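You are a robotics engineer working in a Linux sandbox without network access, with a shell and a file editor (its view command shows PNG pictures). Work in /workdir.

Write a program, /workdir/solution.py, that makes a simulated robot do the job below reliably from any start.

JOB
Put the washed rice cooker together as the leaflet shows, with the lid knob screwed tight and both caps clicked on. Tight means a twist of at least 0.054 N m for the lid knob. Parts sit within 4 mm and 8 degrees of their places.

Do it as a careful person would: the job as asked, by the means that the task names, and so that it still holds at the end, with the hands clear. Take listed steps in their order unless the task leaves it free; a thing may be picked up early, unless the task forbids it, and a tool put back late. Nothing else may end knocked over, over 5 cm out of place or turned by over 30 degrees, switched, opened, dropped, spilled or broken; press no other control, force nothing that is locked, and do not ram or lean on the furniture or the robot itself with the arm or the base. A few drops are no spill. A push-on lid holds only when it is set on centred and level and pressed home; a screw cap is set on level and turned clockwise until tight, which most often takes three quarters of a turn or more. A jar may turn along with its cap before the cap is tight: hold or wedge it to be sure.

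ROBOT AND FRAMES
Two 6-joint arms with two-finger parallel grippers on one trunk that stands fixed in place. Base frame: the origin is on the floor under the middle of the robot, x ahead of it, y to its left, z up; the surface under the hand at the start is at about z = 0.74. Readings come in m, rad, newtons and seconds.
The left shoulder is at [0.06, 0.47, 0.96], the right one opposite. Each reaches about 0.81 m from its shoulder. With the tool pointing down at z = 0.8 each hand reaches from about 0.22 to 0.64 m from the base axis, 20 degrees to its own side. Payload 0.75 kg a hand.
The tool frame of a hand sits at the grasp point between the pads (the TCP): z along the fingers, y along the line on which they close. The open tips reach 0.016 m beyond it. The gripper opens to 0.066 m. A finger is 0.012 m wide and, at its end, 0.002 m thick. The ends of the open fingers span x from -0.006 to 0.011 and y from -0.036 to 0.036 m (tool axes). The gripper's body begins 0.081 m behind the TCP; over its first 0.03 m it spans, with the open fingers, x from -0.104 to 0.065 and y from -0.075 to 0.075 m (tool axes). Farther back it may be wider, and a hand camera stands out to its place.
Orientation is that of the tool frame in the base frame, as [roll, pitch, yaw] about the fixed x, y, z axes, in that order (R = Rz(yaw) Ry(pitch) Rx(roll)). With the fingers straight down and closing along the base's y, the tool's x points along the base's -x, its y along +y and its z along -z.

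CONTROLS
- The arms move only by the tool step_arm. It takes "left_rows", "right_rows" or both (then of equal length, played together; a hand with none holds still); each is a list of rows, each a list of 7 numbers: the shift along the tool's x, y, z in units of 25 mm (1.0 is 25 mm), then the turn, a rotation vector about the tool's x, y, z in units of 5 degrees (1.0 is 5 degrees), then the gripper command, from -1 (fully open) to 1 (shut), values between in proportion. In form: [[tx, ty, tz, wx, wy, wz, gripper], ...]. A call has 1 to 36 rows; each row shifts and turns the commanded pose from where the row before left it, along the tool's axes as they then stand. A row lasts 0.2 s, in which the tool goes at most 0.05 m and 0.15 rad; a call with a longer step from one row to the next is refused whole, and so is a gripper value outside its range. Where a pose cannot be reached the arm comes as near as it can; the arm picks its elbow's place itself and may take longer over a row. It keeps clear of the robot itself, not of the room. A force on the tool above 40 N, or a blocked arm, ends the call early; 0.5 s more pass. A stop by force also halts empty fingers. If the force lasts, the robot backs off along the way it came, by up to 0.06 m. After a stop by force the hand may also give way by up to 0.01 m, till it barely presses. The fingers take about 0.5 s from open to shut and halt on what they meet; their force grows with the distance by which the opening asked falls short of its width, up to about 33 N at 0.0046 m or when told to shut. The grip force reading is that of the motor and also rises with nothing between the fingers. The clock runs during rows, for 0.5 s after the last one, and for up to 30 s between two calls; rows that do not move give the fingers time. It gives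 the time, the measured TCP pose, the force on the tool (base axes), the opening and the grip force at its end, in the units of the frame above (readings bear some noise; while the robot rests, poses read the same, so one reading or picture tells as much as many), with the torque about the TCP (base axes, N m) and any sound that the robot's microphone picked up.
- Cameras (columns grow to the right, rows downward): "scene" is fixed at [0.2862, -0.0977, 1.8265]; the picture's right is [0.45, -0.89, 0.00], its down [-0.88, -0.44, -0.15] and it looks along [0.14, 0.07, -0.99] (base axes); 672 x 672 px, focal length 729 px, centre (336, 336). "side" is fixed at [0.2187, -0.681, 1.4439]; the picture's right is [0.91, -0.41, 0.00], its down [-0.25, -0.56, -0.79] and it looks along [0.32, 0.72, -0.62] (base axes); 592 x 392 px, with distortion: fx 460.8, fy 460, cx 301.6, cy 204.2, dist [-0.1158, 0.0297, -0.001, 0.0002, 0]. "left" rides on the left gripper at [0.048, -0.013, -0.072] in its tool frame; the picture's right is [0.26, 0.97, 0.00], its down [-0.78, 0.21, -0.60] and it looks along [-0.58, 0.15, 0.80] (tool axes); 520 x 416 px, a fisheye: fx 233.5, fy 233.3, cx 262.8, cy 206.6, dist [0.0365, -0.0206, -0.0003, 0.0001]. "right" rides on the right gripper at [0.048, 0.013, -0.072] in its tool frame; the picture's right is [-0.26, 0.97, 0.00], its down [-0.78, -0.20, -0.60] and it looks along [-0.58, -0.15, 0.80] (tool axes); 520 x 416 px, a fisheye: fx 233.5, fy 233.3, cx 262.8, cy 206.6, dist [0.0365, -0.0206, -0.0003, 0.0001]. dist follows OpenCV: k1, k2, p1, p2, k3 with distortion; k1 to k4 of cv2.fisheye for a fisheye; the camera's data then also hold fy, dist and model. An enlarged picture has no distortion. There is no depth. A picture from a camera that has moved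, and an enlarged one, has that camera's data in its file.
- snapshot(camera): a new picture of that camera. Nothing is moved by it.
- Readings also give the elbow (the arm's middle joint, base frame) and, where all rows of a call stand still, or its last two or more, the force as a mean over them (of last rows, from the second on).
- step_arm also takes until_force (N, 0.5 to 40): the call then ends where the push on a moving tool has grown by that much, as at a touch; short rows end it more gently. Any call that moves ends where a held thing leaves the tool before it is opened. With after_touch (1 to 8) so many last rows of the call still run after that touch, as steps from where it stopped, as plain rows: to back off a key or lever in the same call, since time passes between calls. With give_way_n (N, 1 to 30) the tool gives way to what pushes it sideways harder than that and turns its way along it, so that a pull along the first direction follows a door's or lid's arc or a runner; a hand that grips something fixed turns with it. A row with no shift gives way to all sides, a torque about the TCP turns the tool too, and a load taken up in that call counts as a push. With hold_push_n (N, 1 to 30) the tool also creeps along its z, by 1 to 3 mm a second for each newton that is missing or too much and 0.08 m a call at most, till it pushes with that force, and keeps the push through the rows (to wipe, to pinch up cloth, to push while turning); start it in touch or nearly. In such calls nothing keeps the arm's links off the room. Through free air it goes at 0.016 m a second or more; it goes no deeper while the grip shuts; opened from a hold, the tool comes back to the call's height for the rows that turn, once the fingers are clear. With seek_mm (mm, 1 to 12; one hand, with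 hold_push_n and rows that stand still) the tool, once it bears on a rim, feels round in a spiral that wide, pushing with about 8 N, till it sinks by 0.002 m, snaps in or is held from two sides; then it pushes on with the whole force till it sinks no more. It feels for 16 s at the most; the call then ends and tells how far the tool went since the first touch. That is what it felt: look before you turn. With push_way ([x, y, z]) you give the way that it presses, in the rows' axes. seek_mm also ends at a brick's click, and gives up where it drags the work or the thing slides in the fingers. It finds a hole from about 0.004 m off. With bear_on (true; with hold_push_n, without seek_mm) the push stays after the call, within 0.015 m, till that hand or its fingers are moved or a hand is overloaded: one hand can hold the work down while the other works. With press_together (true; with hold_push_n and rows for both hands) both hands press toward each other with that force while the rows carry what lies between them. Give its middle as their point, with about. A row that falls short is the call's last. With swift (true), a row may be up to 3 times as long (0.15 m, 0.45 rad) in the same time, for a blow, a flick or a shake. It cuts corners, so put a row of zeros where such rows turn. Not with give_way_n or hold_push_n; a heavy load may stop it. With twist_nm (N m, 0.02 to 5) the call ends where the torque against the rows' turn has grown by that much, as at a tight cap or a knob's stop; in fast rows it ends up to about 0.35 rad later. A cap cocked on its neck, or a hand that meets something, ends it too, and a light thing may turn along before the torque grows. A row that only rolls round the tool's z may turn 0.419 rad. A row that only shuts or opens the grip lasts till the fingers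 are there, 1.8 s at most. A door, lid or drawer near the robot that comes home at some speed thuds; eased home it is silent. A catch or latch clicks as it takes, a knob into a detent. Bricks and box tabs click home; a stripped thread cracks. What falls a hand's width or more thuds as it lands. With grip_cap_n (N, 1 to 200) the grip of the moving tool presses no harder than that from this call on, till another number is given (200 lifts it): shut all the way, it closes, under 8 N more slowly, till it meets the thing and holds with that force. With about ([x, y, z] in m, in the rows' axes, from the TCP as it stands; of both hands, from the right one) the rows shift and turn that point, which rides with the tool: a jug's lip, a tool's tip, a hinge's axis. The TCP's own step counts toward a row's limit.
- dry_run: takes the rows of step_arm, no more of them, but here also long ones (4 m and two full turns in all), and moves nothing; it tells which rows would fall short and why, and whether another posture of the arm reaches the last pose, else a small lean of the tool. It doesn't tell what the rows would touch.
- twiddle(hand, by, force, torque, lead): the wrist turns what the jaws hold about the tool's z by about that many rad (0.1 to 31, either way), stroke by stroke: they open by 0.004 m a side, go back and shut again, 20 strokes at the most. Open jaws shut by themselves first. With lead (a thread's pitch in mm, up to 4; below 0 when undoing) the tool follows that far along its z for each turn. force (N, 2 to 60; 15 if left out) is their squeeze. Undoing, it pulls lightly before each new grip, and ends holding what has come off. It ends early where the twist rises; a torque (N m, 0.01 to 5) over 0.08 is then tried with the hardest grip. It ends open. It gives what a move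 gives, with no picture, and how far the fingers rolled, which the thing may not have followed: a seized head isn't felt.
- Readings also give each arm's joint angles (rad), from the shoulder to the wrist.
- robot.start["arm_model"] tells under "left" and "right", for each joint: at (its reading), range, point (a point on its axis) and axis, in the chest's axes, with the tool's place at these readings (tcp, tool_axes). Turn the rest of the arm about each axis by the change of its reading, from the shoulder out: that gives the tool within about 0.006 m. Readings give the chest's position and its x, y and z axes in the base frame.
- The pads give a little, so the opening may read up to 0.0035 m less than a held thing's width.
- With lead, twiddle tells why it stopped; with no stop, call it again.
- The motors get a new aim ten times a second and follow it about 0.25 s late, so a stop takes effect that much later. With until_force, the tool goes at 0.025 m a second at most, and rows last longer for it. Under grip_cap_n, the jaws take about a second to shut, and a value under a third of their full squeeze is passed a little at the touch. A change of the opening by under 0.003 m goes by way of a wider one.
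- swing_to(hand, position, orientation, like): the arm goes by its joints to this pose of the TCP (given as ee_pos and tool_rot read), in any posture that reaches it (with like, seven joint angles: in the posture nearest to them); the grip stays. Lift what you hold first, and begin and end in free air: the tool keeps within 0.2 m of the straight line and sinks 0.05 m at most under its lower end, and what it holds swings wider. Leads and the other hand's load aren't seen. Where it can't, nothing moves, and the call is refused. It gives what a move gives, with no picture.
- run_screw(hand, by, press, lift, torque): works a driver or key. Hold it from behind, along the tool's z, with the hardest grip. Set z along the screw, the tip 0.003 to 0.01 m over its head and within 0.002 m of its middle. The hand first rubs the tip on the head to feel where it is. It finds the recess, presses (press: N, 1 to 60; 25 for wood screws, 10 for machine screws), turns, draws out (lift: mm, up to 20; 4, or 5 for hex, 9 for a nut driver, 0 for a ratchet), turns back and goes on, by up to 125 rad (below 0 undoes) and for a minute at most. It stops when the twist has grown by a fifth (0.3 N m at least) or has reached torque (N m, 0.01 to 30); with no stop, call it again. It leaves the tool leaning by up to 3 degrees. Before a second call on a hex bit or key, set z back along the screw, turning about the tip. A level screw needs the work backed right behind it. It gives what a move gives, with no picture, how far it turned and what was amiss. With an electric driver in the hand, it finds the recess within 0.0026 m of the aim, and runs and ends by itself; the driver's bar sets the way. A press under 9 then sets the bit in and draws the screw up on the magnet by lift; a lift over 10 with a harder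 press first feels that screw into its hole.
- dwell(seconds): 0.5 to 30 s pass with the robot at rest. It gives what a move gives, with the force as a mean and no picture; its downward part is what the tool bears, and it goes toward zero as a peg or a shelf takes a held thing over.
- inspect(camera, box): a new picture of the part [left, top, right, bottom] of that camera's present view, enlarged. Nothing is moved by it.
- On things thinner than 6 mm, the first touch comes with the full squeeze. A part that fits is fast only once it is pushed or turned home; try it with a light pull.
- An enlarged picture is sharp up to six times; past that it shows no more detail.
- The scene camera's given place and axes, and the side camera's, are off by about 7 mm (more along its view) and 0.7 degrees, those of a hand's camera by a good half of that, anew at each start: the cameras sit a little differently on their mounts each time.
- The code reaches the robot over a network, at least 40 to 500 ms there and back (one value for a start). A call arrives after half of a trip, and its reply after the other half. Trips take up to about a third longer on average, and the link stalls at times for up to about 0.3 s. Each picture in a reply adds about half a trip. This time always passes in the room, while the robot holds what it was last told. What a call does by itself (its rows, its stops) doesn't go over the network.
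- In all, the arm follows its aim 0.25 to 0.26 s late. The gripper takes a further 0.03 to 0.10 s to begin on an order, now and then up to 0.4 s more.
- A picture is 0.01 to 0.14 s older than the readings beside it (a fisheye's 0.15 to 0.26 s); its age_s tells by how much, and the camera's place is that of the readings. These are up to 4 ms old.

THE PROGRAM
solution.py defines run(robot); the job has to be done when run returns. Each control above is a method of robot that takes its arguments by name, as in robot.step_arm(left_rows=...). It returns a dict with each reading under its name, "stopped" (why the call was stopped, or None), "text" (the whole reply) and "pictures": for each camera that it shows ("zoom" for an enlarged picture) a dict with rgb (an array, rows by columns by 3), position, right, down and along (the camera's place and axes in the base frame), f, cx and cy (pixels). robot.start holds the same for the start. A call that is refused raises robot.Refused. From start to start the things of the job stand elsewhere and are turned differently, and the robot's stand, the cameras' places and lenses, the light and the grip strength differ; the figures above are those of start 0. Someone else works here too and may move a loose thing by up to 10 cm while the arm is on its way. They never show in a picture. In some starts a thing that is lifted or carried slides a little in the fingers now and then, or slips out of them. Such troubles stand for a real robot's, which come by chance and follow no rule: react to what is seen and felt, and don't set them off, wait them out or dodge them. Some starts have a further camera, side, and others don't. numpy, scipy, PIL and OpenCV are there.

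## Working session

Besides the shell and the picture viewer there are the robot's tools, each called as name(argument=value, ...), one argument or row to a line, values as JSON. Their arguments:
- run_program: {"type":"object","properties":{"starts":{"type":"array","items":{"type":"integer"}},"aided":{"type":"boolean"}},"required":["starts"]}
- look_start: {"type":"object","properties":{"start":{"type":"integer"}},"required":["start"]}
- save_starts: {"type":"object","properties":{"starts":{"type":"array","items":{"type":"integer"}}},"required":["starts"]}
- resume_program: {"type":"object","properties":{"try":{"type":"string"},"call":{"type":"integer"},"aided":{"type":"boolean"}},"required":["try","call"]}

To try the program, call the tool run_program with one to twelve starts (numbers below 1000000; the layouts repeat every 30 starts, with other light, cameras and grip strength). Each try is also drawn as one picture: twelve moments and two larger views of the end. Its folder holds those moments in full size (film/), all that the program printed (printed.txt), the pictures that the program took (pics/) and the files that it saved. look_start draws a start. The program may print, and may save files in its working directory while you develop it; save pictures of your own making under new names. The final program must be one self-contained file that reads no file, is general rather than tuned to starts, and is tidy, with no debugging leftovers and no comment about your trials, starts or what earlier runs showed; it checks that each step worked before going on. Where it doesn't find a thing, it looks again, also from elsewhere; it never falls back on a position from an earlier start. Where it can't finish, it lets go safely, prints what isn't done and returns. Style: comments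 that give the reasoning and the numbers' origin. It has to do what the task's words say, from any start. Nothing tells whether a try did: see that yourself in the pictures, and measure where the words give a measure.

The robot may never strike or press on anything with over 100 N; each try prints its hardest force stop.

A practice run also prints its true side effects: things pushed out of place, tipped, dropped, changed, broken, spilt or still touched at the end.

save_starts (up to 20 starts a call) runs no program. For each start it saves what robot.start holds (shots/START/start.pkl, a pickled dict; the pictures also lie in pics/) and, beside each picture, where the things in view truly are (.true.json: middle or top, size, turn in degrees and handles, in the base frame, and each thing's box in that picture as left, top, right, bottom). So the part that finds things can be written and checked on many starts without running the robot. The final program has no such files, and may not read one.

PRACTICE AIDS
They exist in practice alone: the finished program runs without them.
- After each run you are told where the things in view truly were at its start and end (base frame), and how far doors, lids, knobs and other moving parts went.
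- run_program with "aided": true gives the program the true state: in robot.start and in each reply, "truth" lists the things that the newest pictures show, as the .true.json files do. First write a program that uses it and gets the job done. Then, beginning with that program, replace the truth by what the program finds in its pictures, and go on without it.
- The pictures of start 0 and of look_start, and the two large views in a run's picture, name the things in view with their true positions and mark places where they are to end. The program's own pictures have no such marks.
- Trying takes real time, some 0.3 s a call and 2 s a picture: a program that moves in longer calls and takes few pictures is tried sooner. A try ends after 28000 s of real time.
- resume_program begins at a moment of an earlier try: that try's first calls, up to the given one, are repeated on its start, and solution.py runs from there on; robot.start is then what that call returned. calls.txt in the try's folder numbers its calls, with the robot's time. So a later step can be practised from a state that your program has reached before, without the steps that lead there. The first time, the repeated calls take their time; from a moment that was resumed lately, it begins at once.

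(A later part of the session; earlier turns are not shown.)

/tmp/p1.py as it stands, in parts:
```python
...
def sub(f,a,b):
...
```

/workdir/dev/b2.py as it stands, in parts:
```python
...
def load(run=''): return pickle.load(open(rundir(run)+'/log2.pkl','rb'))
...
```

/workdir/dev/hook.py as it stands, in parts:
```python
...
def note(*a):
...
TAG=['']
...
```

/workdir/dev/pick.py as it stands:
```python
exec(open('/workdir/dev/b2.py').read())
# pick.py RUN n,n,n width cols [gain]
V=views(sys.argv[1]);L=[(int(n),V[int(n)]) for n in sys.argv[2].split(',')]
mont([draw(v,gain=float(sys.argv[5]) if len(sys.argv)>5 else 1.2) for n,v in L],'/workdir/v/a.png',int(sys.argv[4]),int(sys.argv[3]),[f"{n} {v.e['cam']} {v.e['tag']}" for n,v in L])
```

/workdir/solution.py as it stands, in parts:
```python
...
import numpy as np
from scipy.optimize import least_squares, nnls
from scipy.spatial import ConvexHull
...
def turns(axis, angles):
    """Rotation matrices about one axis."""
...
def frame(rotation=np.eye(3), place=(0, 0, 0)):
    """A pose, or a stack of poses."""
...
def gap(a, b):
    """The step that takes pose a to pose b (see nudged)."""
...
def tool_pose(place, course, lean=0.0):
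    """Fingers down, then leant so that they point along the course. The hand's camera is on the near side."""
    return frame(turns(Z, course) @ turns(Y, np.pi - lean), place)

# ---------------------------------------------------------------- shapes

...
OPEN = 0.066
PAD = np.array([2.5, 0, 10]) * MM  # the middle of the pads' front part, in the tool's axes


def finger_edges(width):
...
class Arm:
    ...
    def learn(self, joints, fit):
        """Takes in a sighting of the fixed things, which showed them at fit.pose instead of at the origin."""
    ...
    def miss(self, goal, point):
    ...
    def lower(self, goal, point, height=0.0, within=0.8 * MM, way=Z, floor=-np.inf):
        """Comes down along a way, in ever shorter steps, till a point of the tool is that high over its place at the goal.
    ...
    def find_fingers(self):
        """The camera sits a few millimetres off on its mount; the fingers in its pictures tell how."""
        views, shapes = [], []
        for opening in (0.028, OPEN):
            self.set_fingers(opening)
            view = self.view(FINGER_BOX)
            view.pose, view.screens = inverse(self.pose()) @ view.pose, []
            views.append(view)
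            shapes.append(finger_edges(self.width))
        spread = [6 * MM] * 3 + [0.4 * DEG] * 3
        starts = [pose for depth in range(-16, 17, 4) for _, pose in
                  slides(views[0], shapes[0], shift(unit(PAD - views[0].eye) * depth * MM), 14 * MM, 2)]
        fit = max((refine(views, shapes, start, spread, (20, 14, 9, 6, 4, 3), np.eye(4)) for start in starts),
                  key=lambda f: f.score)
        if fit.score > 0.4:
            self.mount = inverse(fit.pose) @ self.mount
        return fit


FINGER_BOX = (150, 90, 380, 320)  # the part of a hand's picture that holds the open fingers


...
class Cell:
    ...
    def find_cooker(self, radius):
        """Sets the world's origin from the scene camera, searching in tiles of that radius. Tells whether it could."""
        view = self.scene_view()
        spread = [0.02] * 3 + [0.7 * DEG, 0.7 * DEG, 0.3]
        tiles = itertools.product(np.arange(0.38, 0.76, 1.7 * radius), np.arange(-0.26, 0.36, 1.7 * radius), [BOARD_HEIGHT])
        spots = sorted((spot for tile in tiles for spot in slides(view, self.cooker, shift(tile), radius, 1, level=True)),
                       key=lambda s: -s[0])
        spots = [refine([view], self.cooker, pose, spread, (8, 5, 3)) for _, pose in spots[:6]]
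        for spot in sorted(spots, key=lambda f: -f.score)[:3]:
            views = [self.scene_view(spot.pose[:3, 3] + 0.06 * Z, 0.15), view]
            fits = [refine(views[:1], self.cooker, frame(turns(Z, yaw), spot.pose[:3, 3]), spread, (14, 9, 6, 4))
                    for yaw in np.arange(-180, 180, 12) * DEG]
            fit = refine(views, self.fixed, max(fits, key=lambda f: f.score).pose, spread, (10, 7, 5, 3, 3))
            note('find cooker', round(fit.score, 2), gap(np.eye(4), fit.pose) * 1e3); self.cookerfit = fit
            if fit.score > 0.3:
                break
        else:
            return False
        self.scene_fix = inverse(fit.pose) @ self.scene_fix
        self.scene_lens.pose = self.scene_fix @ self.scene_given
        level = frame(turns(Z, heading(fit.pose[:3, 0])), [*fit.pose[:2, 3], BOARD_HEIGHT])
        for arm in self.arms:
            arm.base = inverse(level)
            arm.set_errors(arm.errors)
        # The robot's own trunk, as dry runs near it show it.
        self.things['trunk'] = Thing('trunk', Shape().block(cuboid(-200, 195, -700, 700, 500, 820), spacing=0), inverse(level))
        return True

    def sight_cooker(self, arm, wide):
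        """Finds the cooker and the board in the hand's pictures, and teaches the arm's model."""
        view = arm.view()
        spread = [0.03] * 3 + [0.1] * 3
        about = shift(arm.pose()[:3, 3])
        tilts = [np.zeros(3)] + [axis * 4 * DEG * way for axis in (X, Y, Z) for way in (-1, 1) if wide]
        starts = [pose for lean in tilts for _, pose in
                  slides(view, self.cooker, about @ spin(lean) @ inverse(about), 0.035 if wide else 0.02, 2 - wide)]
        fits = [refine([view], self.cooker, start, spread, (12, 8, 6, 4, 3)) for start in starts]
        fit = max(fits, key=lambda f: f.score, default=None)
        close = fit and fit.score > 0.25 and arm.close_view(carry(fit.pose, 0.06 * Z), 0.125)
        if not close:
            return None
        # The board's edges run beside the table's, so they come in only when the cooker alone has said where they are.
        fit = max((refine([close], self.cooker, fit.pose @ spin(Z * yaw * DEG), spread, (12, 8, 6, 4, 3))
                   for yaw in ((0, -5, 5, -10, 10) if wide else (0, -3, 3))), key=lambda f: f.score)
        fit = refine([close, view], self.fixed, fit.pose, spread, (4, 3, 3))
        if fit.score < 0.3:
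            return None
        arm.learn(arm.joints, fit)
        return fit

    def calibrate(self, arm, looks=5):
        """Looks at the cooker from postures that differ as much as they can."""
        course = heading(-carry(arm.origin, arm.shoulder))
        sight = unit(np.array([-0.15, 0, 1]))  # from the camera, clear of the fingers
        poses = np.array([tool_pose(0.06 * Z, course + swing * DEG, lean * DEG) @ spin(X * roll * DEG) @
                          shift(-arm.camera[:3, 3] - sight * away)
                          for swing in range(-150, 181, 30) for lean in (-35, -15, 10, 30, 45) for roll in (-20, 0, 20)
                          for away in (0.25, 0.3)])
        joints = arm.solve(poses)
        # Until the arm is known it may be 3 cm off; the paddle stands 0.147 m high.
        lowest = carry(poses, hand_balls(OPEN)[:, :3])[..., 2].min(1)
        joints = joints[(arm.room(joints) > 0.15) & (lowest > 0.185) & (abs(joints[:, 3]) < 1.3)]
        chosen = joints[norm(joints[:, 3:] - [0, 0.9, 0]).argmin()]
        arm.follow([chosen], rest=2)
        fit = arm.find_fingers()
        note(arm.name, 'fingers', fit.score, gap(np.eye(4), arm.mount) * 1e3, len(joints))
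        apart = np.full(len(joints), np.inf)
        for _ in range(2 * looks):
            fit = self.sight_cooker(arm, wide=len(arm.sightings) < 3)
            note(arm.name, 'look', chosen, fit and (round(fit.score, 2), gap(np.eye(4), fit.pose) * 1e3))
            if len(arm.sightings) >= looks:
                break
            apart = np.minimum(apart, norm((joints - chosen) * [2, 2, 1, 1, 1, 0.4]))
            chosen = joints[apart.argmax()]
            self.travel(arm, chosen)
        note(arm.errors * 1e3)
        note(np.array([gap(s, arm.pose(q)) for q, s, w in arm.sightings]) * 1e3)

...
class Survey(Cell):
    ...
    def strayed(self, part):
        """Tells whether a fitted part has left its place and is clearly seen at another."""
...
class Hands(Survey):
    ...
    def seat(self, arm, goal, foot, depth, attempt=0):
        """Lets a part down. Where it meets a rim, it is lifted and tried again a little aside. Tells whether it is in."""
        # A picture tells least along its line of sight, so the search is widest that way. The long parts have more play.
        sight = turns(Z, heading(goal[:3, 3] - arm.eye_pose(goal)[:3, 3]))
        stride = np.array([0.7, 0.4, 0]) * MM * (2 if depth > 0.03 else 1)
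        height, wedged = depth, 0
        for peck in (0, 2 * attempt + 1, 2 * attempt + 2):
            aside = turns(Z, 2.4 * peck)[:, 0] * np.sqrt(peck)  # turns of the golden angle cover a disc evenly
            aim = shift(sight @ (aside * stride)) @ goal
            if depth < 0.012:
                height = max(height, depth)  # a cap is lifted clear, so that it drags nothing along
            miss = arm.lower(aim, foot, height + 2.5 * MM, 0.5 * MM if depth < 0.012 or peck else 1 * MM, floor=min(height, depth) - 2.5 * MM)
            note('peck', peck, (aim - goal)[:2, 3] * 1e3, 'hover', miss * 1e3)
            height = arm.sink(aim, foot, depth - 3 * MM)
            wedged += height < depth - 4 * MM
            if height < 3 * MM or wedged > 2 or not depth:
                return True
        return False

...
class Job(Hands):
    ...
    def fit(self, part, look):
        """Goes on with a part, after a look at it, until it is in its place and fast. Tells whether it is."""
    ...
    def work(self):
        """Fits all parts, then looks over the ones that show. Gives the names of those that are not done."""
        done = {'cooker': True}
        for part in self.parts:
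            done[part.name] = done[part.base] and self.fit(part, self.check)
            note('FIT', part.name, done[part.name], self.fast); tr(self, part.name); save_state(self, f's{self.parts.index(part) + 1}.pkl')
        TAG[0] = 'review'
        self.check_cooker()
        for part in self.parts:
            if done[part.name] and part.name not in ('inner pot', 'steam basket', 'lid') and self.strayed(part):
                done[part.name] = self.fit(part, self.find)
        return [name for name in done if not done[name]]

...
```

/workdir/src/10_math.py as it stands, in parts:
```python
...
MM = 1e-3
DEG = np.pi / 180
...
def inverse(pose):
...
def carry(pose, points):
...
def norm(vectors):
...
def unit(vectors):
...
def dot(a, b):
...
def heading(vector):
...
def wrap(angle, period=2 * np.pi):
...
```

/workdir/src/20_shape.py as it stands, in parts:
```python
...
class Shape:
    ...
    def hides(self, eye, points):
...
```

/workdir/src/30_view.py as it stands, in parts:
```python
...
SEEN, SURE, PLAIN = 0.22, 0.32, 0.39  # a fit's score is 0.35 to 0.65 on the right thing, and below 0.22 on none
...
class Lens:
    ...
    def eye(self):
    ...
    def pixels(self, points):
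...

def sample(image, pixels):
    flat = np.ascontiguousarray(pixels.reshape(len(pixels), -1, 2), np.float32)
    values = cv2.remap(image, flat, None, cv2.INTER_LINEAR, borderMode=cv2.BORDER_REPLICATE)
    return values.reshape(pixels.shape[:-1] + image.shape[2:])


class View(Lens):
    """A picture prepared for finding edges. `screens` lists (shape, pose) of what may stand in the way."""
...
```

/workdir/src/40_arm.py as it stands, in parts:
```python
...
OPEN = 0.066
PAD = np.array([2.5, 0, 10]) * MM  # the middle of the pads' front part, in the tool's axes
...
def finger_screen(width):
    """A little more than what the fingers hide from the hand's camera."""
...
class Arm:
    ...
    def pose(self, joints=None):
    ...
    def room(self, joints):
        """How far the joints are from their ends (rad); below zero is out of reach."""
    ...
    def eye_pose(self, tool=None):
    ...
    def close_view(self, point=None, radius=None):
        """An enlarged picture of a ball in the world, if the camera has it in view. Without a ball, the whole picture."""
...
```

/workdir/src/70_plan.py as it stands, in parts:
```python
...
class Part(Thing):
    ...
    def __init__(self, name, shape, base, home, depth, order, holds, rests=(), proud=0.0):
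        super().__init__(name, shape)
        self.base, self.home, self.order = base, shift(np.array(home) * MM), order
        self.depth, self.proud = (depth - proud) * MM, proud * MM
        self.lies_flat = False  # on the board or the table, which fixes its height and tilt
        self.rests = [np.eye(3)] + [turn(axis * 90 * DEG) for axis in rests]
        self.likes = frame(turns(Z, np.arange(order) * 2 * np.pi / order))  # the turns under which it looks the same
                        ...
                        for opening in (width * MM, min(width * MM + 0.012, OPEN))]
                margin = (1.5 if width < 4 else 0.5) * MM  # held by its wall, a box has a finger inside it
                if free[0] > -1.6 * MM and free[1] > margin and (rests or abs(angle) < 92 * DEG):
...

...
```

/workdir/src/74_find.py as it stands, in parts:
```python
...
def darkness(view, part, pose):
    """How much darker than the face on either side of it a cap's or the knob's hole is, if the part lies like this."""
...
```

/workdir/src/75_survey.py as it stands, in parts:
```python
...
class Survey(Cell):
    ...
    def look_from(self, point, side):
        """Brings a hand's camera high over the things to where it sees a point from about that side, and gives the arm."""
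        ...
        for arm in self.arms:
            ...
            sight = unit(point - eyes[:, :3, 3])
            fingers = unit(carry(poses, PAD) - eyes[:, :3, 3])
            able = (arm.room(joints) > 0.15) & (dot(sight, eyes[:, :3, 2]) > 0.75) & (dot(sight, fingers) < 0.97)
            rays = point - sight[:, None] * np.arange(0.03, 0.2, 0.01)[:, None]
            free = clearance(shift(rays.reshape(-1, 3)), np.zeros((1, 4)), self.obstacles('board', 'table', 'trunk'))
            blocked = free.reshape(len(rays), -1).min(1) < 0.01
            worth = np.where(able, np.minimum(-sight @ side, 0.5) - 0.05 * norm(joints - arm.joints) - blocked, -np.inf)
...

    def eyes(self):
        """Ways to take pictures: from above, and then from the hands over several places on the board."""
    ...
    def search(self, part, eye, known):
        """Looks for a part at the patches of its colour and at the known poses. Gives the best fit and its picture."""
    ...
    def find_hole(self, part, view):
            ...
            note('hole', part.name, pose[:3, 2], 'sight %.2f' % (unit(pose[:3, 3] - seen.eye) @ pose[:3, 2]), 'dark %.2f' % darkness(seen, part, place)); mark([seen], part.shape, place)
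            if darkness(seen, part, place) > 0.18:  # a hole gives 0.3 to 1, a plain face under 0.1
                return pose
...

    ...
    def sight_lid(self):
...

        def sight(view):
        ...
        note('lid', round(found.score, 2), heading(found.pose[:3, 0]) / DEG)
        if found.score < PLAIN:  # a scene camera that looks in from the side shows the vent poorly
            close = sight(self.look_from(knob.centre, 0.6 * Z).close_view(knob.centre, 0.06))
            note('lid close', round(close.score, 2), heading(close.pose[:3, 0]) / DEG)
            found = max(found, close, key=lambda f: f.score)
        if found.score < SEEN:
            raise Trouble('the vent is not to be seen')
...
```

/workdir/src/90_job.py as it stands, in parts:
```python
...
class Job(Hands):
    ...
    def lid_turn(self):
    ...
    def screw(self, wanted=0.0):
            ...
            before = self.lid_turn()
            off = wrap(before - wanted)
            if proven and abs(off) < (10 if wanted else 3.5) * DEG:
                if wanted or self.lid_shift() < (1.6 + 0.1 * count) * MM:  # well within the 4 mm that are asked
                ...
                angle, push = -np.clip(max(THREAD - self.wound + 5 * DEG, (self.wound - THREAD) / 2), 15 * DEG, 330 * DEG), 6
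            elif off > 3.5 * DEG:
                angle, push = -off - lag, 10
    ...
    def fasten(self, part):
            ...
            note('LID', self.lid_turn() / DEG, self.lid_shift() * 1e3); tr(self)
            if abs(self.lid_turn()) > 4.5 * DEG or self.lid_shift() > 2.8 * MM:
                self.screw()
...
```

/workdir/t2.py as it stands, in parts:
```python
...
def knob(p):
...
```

```bash
cd /workdir && cp -r src bak/src_044 && cat dev/p1.py && cat > /tmp/e.py <<'E'
exec(open('/workdir/dev/p1.py').read())
sub('70_plan',"margin = (1.5 if width < 4 else 0.5) * MM","margin = (1.5 if 0 < width < 4 else 0.5) * MM")
sub('30_view',"""def sample(image, pixels):
    flat = np.ascontiguousarray(pixels.reshape(len(pixels), -1, 2), np.float32)
    values = cv2.remap(image, flat, None, cv2.INTER_LINEAR, borderMode=cv2.BORDER_REPLICATE)
    return values.reshape(pixels.shape[:-1] + image.shape[2:])
""","""def sample(image, pixels):
    values = np.zeros(0, np.float32)
    if len(pixels):
        flat = np.ascontiguousarray(pixels.reshape(len(pixels), -1, 2), np.float32)
        values = cv2.remap(image, flat, None, cv2.INTER_LINEAR, borderMode=cv2.BORDER_REPLICATE)
    return values.reshape(pixels.shape[:-1] + image.shape[2:])
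""")
sub('75_survey',"""            fingers = unit(carry(poses, PAD) - eyes[:, :3, 3])
            able = (arm.room(joints) > 0.15) & (dot(sight, eyes[:, :3, 2]) > 0.75) & (dot(sight, fingers) < 0.97)
""","""            able = (arm.room(joints) > 0.15) & (dot(sight, eyes[:, :3, 2]) > 0.75)
            for aside in np.array([0 * X, X, -X, Y, -Y]) * 0.04:  # the point and all around it must show past the fingers
                able &= ~finger_screen(OPEN).hides(arm.eye_pose(np.eye(4))[:3, 3], carry(inverse(poses), point) + aside)
""")
sub('75_survey',"if darkness(seen, part, place) > 0.18:  # a hole gives 0.3 to 1, a plain face under 0.1","if darkness(seen, part, place) > 0.12:  # a hole gives 0.17 in the shade and up to 1, a plain face 0.07 at most")
sub('75_survey',"""        if found.score < PLAIN:  # a scene camera that looks in from the side shows the vent poorly
            close = sight(self.look_from(knob.centre, 0.6 * Z).close_view(knob.centre, 0.06))
            note('lid close', round(close.score, 2), heading(close.pose[:3, 0]) / DEG)
            found = max(found, close, key=lambda f: f.score)
""","""        # Seen from the side, the vent is lost in the lid's glare and comes out some degrees off.
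        if found.score < SURE or unit(self.scene_lens.eye - knob.centre)[2] < 0.85:
            close = sight(self.look_from(knob.centre, 0.52 * Z).close_view(knob.centre, 0.06))
            note('lid close', round(close.score, 2), heading(close.pose[:3, 0]) / DEG)
            found = close if close.score > SEEN else found
            knob.pose[:2, 3] = lid.pose[:2, 3] = found.pose[:2, 3]
""")
sub('90_job',"if proven and abs(off) < (10 if wanted else 3.5) * DEG:","if proven and abs(off) < (10 if wanted else slack) * DEG:")
sub('90_job',"""            off = wrap(before - wanted)
""","""            off, slack = wrap(before - wanted), np.clip(0.4 * count, 3.5, 5)  # 8 degrees are allowed
""")
sub('90_job',"elif off > 3.5 * DEG:","elif off > 3.5 * DEG:")
sub('90_job',"if abs(self.lid_turn()) > 4.5 * DEG or","if abs(self.lid_turn()) > 5 * DEG or")
E
python3 /tmp/e.py; grep -h "] lid [0-9]" runs/04[234]_start*/notes.txt | awk '{print $4}' | sort -n | uniq -c | awk '{printf "%s:%s ",$2,$1}'; cat > t10.py <<'E'
import pickle,glob,numpy as np
L=[]
for f in sorted(glob.glob('/workdir/shots/*/start.pkl')):
    s=pickle.load(open(f,'rb'));p=np.array(s['pictures']['scene']['position']);d=p-[.56,.054,.91];L.append(round(d[2]/np.linalg.norm(d),2))
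print(sorted(L))
E
python3 t10.py
```

```text
def path(f): return f if '/' in f else f'/workdir/src/{f}.py'
def sub(f,a,b):
    f=path(f);s=open(f).read()
    assert s.count(a)==1,(f,s.count(a),a[:60])
    open(f,'w').write(s.replace(a,b))
def between(f,a,b,new):
    f=path(f);s=open(f).read();i=s.index(a);j=s.index(b,i) if b else len(s)
    open(f,'w').write(s[:i]+new+s[j:])
0.19:1 0.24:1 0.25:4 0.26:2 0.27:1 0.28:1 0.3:3 0.31:2 0.32:1 0.33:3 0.34:2 0.35:2 0.36:1 0.37:3 0.38:3 0.39:5 0.4:1 0.41:1 0.42:9 0.43:7 0.44:22 0.45:16 0.46:9 0.47:13 0.48:6 0.49:12 0.5:18 0.51:15 0.52:28 0.53:13 0.54:17 0.55:29 0.56:21 0.57:34 0.58:32 0.59:11 0.6:9 0.61:9 0.62:4 [np.float64(0.47), np.float64(0.54), np.float64(0.63), np.float64(0.84), np.float64(0.85), np.float64(0.85), np.float64(0.86), np.float64(0.86), np.float64(0.86), np.float64(0.87), np.float64(0.87), np.float64(0.87), np.float64(0.88), np.float64(0.88), np.float64(0.88), np.float64(0.88), np.float64(0.89), np.float64(0.89), np.float64(0.89), np.float64(0.89), np.float64(0.9), np.float64(0.9), np.float64(0.9), np.float64(0.9), np.float64(0.91), np.float64(0.91), np.float64(0.91), np.float64(0.92), np.float64(0.92), np.float64(0.92), np.float64(0.92), np.float64(0.92), np.float64(0.92), np.float64(0.92), np.float64(0.92), np.float64(0.93), np.float64(0.93), np.float64(0.93), np.float64(0.93), np.float64(0.94), np.float64(0.94), np.float64(0.94), np.float64(0.94), np.float64(0.94), np.float64(0.94), np.float64(0.94), np.float64(0.94), np.float64(0.94), np.float64(0.94), np.float64(0.95), np.float64(0.95), np.float64(0.95), np.float64(0.95), np.float64(0.95), np.float64(0.95), np.float64(0.95), np.float64(0.95), np.float64(0.95), np.float64(0.95), np.float64(0.95), np.float64(0.96), np.float64(0.96), np.float64(0.96), np.float64(0.96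), np.float64(0.96), np.float64(0.96), np.float64(0.96), np.float64(0.97), np.float64(0.97), np.float64(0.97), np.float64(0.97), np.float64(0.97), np.float64(0.97), np.float64(0.98), np.float64(0.98), np.float64(0.98), np.float64(0.99), np.float64(1.0), np.float64(1.0), np.float64(1.0)]
```

```bash
cd /workdir && sed -i 's/unit(self.scene_lens.eye - knob.centre)\[2\] < 0.85/unit(self.scene_lens.eye - knob.centre)[2] < 0.75/' src/75_survey.py && cat > dev/lids.py <<'E'
import pickle,glob,numpy as np,re,sys
for d in sorted(glob.glob('/workdir/runs/'+sys.argv[1])):
    s=pickle.load(open(d+'/start.pkl','rb'));p=np.array(s['pictures']['scene']['position']);v=p-[.56,.054,.91]
    L=open(d+'/notes.txt').read().split('\n');E=[];C=[]
    for a,b in zip(L,L[1:]):
        m=re.search(r'TURNED \[(.*?)\] centre \[(.*?)\]',a)
        t=re.search(r'cooker li \[(.*?)\] y(\S+) .*rice cook \[(.*?)\] y(\S+)',b)
        if m and t:
            e=float(m[1].split()[3])-(float(t[2])-float(t[4]));E.append((e+180)%360-180)
            C.append(np.array(m[2].split(),float)-(np.array(t[1].split(),float)-np.array(t[3].split(),float)-[15,-11,0])[:2])
    if E: print(d[-12:],'steep %.2f'%(v[2]/np.linalg.norm(v)),len(E),'err %.1f sd %.1f max %.1f'%(np.mean(E),np.std(E),np.abs(E).max()),'centre',np.mean(C,0).round(1))
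E
python3 dev/lids.py '04[234]_start*'
```

```text
042_start101 steep 0.89 9 err 0.2 sd 0.6 max 1.1 centre [ 0.6 -0.1]
042_start103 steep 0.94 9 err 0.7 sd 0.5 max 1.7 centre [ 0.7 -0. ]
042_start233 steep 0.63 11 err -3.1 sd 1.3 max 6.4 centre [0.9 0.3]
/042_start92 steep 0.97 22 err -0.1 sd 0.3 max 0.7 centre [0.8 0.2]
/042_start98 steep 0.96 13 err 0.1 sd 0.6 max 1.1 centre [ 0.9 -0.2]
043_start134 steep 0.95 12 err -0.1 sd 0.3 max 0.7 centre [0.5 0. ]
043_start136 steep 0.90 11 err 0.8 sd 0.4 max 1.4 centre [0.7 0.3]
043_start137 steep 0.88 10 err -0.2 sd 0.3 max 0.9 centre [1. 0.]
043_start138 steep 0.90 7 err -0.0 sd 0.3 max 0.4 centre [1.4 0.8]
043_start139 steep 0.93 13 err 0.4 sd 0.5 max 1.4 centre [0.8 0.2]
043_start140 steep 0.91 11 err 0.9 sd 0.4 max 1.5 centre [ 0.8 -0.3]
043_start141 steep 0.97 15 err 0.0 sd 0.6 max 1.2 centre [ 0.9 -0. ]
043_start142 steep 0.91 11 err -0.2 sd 0.4 max 1.1 centre [0.8 0.1]
043_start222 steep 0.47 7 err -5.0 sd 2.0 max 9.1 centre [1.2 0.9]
044_start120 steep 0.88 10 err -0.1 sd 0.4 max 0.8 centre [1.1 0.4]
044_start144 steep 0.94 14 err 0.3 sd 0.4 max 1.3 centre [0.7 0.2]
044_start145 steep 0.95 14 err 0.1 sd 0.4 max 0.8 centre [ 0.6 -0.1]
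044_start146 steep 0.88 12 err 0.4 sd 0.4 max 1.1 centre [ 0.6 -0. ]
044_start147 steep 0.97 13 err 0.1 sd 0.4 max 1.1 centre [0.3 0.3]
044_start148 steep 0.99 9 err 0.5 sd 0.3 max 1.0 centre [ 0.9 -0.3]
044_start149 steep 1.00 14 err -0.3 sd 1.5 max 2.7 centre [0.9 0.3]
044_start222 steep 0.47 22 err -0.1 sd 1.9 max 3.4 centre [ 0.6 -0.1]
```

```bash
cd /workdir && sed -n '92,104p;131,143p' runs/044_start144/notes.txt | cut -c1-170; python3 dev/calls.py 044_start144 136 145 "switch cap,rice cooker" | cut -c1-220;  python3 dev/pick.py 044_start144 144,145,146,147,148,150,152,197 400 4
```

```text
[142 321s] cooker 0.59 [ 0.1 -0.  -0.  -0.  -0.  -1.7]
[144 323s] search switch cap [-34.  346.    8.8] 0.28
[145 325s] search switch cap [-214.   346.     8.8] 0.25
[146 327s] search switch cap [-96.3   0.2  49.5] 0.82
[146 327s] hole switch cap [-0. -0. -1.] sight 0.97 dark -0.02
[148 330s] hole switch cap [ 1.   0.1 -0. ] sight 0.54 dark 0.02
[150 333s] hole switch cap [-1.  -0.1  0. ] sight 0.17 dark -0.08
[150 333s] ===== switch cap Lw26:14@2>15@0
[152 337s] look switch cap 0.62 163 [ 1.6 -0.2 -6.  12.8  1.9  7.4]
[156 341s] pick miss [-0.6 -0.1 -1.9  0.3 -0.3 -3.9]
[157 342s] shut pad [-95.2  -0.5  56.9] w 25.6 gf 30 F [ 1.3 -2.9  4.9] M [ 6. 17.  5.]
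[158 345s] lifted pad [-93.6  -1.2  90.5] w 25.6 gf 30 F [ 1.2 -1.8 -3.4] M [ 6. -3. -1.]
[164 353s] held 0.65 132 0.65 132 [-0.5  0.1  1.3 -0.9 12.4 -1.3]
[195 416s] cooker 0.59 [ 0.2 -0.  -0.  -0.  -0.  -1.3]
[197 418s] search switch cap [-34.  346.    8.8] 0.28
[198 420s] search switch cap [-214.   346.     8.8] 0.25
[199 422s] search switch cap [-96.2   0.1  49.5] 0.82
[199 422s] hole switch cap [-0. -0. -1.] sight 0.97 dark -0.02
[201 427s] hole switch cap [ 1.   0.1 -0. ] sight 0.53 dark -0.06
[203 432s] hole switch cap [-1.  -0.1  0. ] sight 0.16 dark -0.04
[203 432s] ===== switch cap Lw26:14@3>15@0
[205 438s] look switch cap 0.63 164 [ 1.7 -0.4 -6.  14.2  4.7  9.6]
[210 445s] pick miss [-0.2 -0.6 -1.1  2.6  1.1  0.2]
[211 447s] shut pad [-96.1   0.1  56.3] w 25.6 gf 30 F [ 0.5 -0.4  1.6] M [ 8. 13.  0.]
[212 451s] lifted pad [-97.7   0.2  84.8] w 25.6 gf 30 F [ 0.5 -0.5 -3.7] M [ -8. -16.  -4.]
[217 459s] held 0.62 138 0.66 130 [ 0.   0.1  0.8  3.9 12.3 -3.6]
136 press l 3 [464.3  60.3 814.1] q [ 1126  1012  1272 -1450  1260  2121] F [-5.8, 5.8, 10.9] switch [466  54 798] y-92 t6 rice c [548  65 804] y-90 t4 
137 press l 3 [464.9  60.9 811.3] q [ 1126  1020  1272 -1456  1260  2126] F [-5.3, 3.1, 10.5] switch [464  54 795] y-91 t2 rice c [546  65 804] y-90 t6 
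138 press l 18 [468.9  63.  862.7] q [ 1115   899  1311 -1426  1260  2073] F [4.8, -8.2, -5.4] switch [469  54 803] y-85 t0 rice c [551  65 802] y-90 t0 
139 press l 2 [468.5  63.7 863.5] q [ 1115   895  1316 -1426  1260  2073] F [3.7, -7.9, -4.9] switch [469  54 803] y-85 t0 rice c [551  65 802] y-90 t0 
140 press l 7 [469.   68.1 899.2] q [ 1110   810  1340 -1400  1265  2004] F [1.7, -5.0, -4.0] switch [469  54 803] y-85 t0 rice c [551  65 802] y-90 t0 
141 press l 17 [ 299.4  450.2 1057. ] q [  77 -384 1969    7 1571   77] F [2.8, -1.9, 1.4] switch [469  54 803] y-85 t0 Traceback (most recent call last):
  File "/workdir/dev/pick.py", line 3, in <module>
    V=views(sys.argv[1]);L=[(int(n),V[int(n)]) for n in sys.argv[2].split(',')]
                                    ~^^^^^^^^
KeyError: 147
```

```bash
cd /workdir && cat > /tmp/e.py <<'E'
exec(open('/workdir/dev/p1.py').read())
sub('10_math',"from scipy.optimize import least_squares, nnls","from scipy.optimize import least_squares")
sub('10_math',"\n\n\n\ndef between","\n\n\ndef between")
sub('10_math',"    return frame(turns(Z, course) @ turns(Y, np.pi - lean), place)\n","    return frame(turns(Z, course) @ turns(Y, np.pi - lean), place)\n\n")
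sub('40_arm',"""            self.mount = inverse(fit.pose) @ self.mount
        return fit


FINGER_BOX = (150, 90, 380, 320)  # the part of a hand's picture that holds the open fingers
""","""            self.mount = inverse(fit.pose) @ self.mount
        note(self.name, 'fingers', fit.score, gap(np.eye(4), self.mount) * 1e3)
""")
sub('40_arm',"PAD = np.array([2.5, 0, 10]) * MM  # the middle of the pads' front part, in the tool's axes\n","PAD = np.array([2.5, 0, 10]) * MM  # the middle of the pads' front part, in the tool's axes\nFINGER_BOX = (150, 90, 380, 320)  # the part of a hand's picture that holds the open fingers\n")
sub('60_cell',"""        fit = arm.find_fingers()
        note(arm.name, 'fingers', fit.score, gap(np.eye(4), arm.mount) * 1e3, len(joints))
""","""        arm.find_fingers()
""")
sub('60_cell',"""            fit = self.sight_cooker(arm, wide=len(arm.sightings) < 3)
            note(arm.name, 'look', chosen, fit and (round(fit.score, 2), gap(np.eye(4), fit.pose) * 1e3))
""","""            self.sight_cooker(arm, wide=len(arm.sightings) < 3)
""")
sub('60_cell',"""        if not close:
            return None
""","""        if not close:
            return
""")
sub('60_cell',"""        if fit.score < 0.3:
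            return None
        arm.learn(arm.joints, fit)
        return fit
""","""        note(arm.name, 'look', arm.joints, round(fit.score, 2), gap(np.eye(4), fit.pose) * 1e3)
        if fit.score > 0.3:
            arm.learn(arm.joints, fit)
""")
sub('60_cell',"; self.cookerfit = fit","")
sub('80_hands',"""            miss = arm.lower(aim, foot, height + 2.5 * MM, 0.5 * MM if depth < 0.012 or peck else 1 * MM, floor=min(height, depth) - 2.5 * MM)
            note('peck', peck, (aim - goal)[:2, 3] * 1e3, 'hover', miss * 1e3)
""","""            within = 0.5 * MM if depth < 0.012 or peck else 1 * MM
            arm.lower(aim, foot, height + 2.5 * MM, within, floor=min(height, depth) - 2.5 * MM)
            note('peck', peck, (aim - goal)[:2, 3] * 1e3, 'hover', arm.miss(aim, foot) * 1e3)
""")
sub('90_job',"""            if done[part.name] and part.name not in ('inner pot', 'steam basket', 'lid') and self.strayed(part):
                done[part.name] = self.fit(part, self.find)
""","""            shows = part.name not in ('inner pot', 'steam basket', 'lid')
            if done[part.base] and (not done[part.name] or shows and self.strayed(part)):
                done[part.name] = self.fit(part, self.find)
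""")
sub('90_job',"Fits all parts, then looks over the ones that show. Gives the names of those that are not done.","Fits all parts, then takes up any that failed or has left its place. Gives the names of those not done.")
E
python3 /tmp/e.py
cat > dev/build.py <<'E'
import sys,glob,ast,re
src=''.join(open(f).read() for f in sorted(glob.glob('/workdir/src/*.py')))
def strip(src):
    lines=src.split('\n');cuts=[]
    for n in ast.walk(ast.parse(src)):
        if (isinstance(n,ast.Expr) and isinstance(n.value,ast.Call) and isinstance(n.value.func,ast.Name) and n.value.func.id in('note','mark','st','tr','save_state')) or \
           (isinstance(n,ast.Assign) and ast.unparse(n.targets[0])=='TAG[0]'):
            assert n.lineno==n.end_lineno;cuts.append((n.lineno-1,n.col_offset,n.end_col_offset))
    for i,a,b in sorted(cuts,reverse=True):
        l=lines[i];head,tail=l[:a],l[b:]
        if head.endswith('; '): head=head[:-2]
        elif tail.startswith('; '): tail=tail[2:]
        lines[i]=head+tail if (head+tail).strip() else None
    out='\n'.join(l for l in lines if l is not None);ast.parse(out)
    assert not re.search(r'\b(note|mark|st|tr|desc|save_state)\(|TAG',out)
    return out
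if len(sys.argv)>1: src+='\n\n'+open('/workdir/dev/hook.py').read()+open(sys.argv[1]).read()
else: src=strip(src)
open('/workdir/solution.py','w').write(src)
E
python3 dev/build.py; wc -l solution.py; awk 'length>120{print FILENAME":"FNR": "length}' solution.py | wc -l; awk 'length>120{print FNR": "$0}' solution.py
```

```text
2186 solution.py
50
404:         """The pixels that pass a test of their red to green, green to blue and brightness (logarithms, against a grey)."""
507: ARM_DOUBT = np.r_[0.03, 0.02, 0.02, 0.07, 0.03, 0.03, 0.02, 0.01, 0.01, [0.015] * 3, [0.006] * 3, [0.002] * 3, [0.007] * 3]
556:         self.balked = 0.0  # the way down that the hand was lately asked and has not gone; it presses by about 0.7 N a mm
718:             change = np.linalg.lstsq(np.vstack([rates * free, 0.012 * np.eye(6)]), np.r_[weights * miss, np.zeros(6)], rcond=None)[0]
724:         lead[1] = (play + self.strain(self.joints, push))[1] if push or change[1] > 3e-4 else min(lead[1], play[1] - 0.008)
737:         """Comes down along a way, in ever shorter steps, till a point of the tool is that high over its place at the goal.
745:             if -miss[2] < floor or (max(abs(above) / (1.5 * MM), norm(aside) / within) < slack and norm(miss[3:]) < 4 * DEG):
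784:         if not (max(width - 4.5 * MM, 0.8 * MM) < self.width < width + 2.5 * MM and self.reply[self.name + '_grasp_force'] > 10):
810:         """An enlarged picture of a ball in the world, if the camera has it in view. Without a ball, the whole picture."""
868:     return Shape().lathe([(0, 0), (56.1, 0, 0), (56.1, 23.7), (66, 23.7, 0), (66, 27, 0), (53.4, 27, 0), (53.4, 4), (8, 4),
876:     return shape.lathe([(10, 14), (10, 23, 0.5), (5.6, 23), (5.6, 32, 0.3), (3, 32, 0), (3, 27)], at=(37.5, 0), count=32)
991:                        'table': Thing('table', Shape().block(cuboid(-800, 800, -900, 900, -60, -10), spacing=0), np.eye(4))}
1033:         tiles = itertools.product(np.arange(0.38, 0.76, 1.7 * radius), np.arange(-0.26, 0.36, 1.7 * radius), [BOARD_HEIGHT])
1034:         spots = sorted((spot for tile in tiles for spot in slides(view, self.cooker, shift(tile), radius, 1, level=True)),
1053:         self.things['trunk'] = Thing('trunk', Shape().block(cuboid(-200, 195, -700, 700, 500, 820), spacing=0), inverse(level))
1123:         for first, last in ((0, 0), (0.04, 0.04), (0.1, 0.04), (0.04, 0.1), (0.1, 0.1), (0.18, 0.1), (0.1, 0.18), (0.2, 0.2)):
1194:         Part('lid', lid_shape(), 'steam basket', (0, 0, 120.3), 6, 1, [((0, 0, 35.6), axis, 5, 0) for axis in around(12)]),
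1196:         Part('vent cap', vent_cap_shape(), 'lid', (37.5, 0, 143.3), 9, 24, [((0, 0, 11.5), Y, 19, 0)], (Y, 2 * Y), proud=2),
1198:              [((0, -1, 32), X, 56, 0.5), ((0, 0, 37), Y, 20, 0.5), ((-19, 0, 33), Y, 20, 0.5), ((19, 0, 33), Y, 20, 0.5),
1199:               ((0, -8.5, 36), Y, 3, 2), ((-15, -8.5, 36), Y, 3, 2.5), ((15, -8.5, 36), Y, 3, 2.5)], (X, -X, Y, -Y, 2 * X)),
1311:     worth = np.where(on_board & (free > 7 * MM), np.minimum(free, 0.05) - 0.12 * norm(grid[:, :2] - [-0.17, 0]), -np.inf)
1341:     'drip cup': lambda red, yellow, bright: (red + yellow < -0.065) & (np.maximum(red, yellow) < -0.02) & (bright < 0.15),
1381:     grid = np.stack(np.meshgrid(np.arange(-0.38, 0.26, cell), np.arange(-0.48, 0.48, cell), 0.6 * part.high[2]), -1)[:, :, 0]
1416:     """Guesses (pose, doubts) at how a part lies at a spot: on any of its sides, and near the board's edge leaning over it."""
1446:     return toward if strength > 0.55 else away if strength < 0.35 else pose  # a rim gives 0.7 or more, a floor about 0.2
1451:     starts = [(worth, len(view.edges(part.shape, pose, 6)[0]), pose, spread) for guess, spread in guesses for worth, pose in
1462:         fit.score += 0.45 * min(stands_out - (0 if part.name == 'paddle' else 0.7), 0)  # the paddle is much like the wood
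1509:         """A seated part's height is known better than a picture tells it; a round one counts as turned like its base."""
1527:         """Brings a hand's camera high over the things to where it sees a point from about that side, and gives the arm."""
1531:             places = [point * [1, 1, 0] + [dx, dy, 0.25] for dx, dy in itertools.product(np.arange(-4, 5) * 0.05, repeat=2)]
1537:             for aside in np.array([0 * X, X, -X, Y, -Y]) * 0.04:  # the point and all around it must show past the fingers
1575:             guesses += [(pose, doubts(pose, shift(carry(pose, part.middle)), sizes([3, 3, 1], [3, 3, 5]))) for pose in known]
1578:             if twin and twin.pose is None and match(view, twin, lying(twin, view.eye, spot, 0), white, 0.02).score > fit.score:
1586:         """Searches from above and then from the hands, until the part is seen surely. Gives the best fit and its picture."""
1611:         part.lies_flat = abs(part.pose[2, :3]).max() > np.cos(2 * DEG) and carry(part.pose, part.shape.skin)[:, 2].min() < 1 * MM
1626:         poses = [part.pose @ shift(part.middle) @ spin(Y * 2 * np.pi * k / count) @ shift(-part.middle) for k in range(count)]
1634:             if darkness(seen, part, place) > 0.12:  # a hole gives 0.17 in the shade and up to 1, a plain face 0.07 at most
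1682:         """Finds the lid on the cooker from above: its middle by the knob, and its turn by the vent or the vent's cap."""
1712:     fit = refine([view], shape, pose @ place, doubts(pose @ place, pose, sizes([0.5, 0.5, 0.1], [0.1, 0.1, 5])), (8, 5, 3, 3))
1732:             view.screens += self.screens(point, load and load.name) + ([(load.shape, view.tool @ load.pose)] if load else [])
1736:         """Finds a part anew with the camera of the hand that is over it. A loose one may lean or stand at another height."""
1743:             other = locate(views, part.shape, [raised(part.pose, step) for step in (-0.01, 0.01)], spread, 0.012, level=True)
1801:             slid += [fit_from(*start) for start in itertools.product((-9, -4, 0, 4, 9), (-9, 0, 5, 10), (-32, -20, 0, 20, 32))]
1833:         fits = [refine(views, base.shape, pose, doubts(pose, pivot, sizes([2, 2, 0.5], [0.5, 4, 1.5])), (14, 9, 6, 4, 3))
1847:             views = self.hand_views(arm, carry(arm.pose() @ held.pose, held.middle * [1, 1, 0.3]), part.radius + 0.025, fitting, held)
1886:         """Lets a part down. Where it meets a rim, it is lifted and tried again a little aside. Tells whether it is in."""
1887:         # A picture tells least along its line of sight, so the search is widest that way. The long parts have more play.
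1957:         """Turns the knob stroke by stroke, pressing it down, and leads it to the cooker's axis. Gives the hand's turn."""
2012:         self.things['unknown'] = Thing('unknown', Shape().block(cuboid(-300, 200, -400, 400, 0, 150), spacing=0), np.eye(4))
2078:                 angle, push = -np.clip(max(THREAD - self.wound + 5 * DEG, (self.wound - THREAD) / 2), 15 * DEG, 330 * DEG), 6
```

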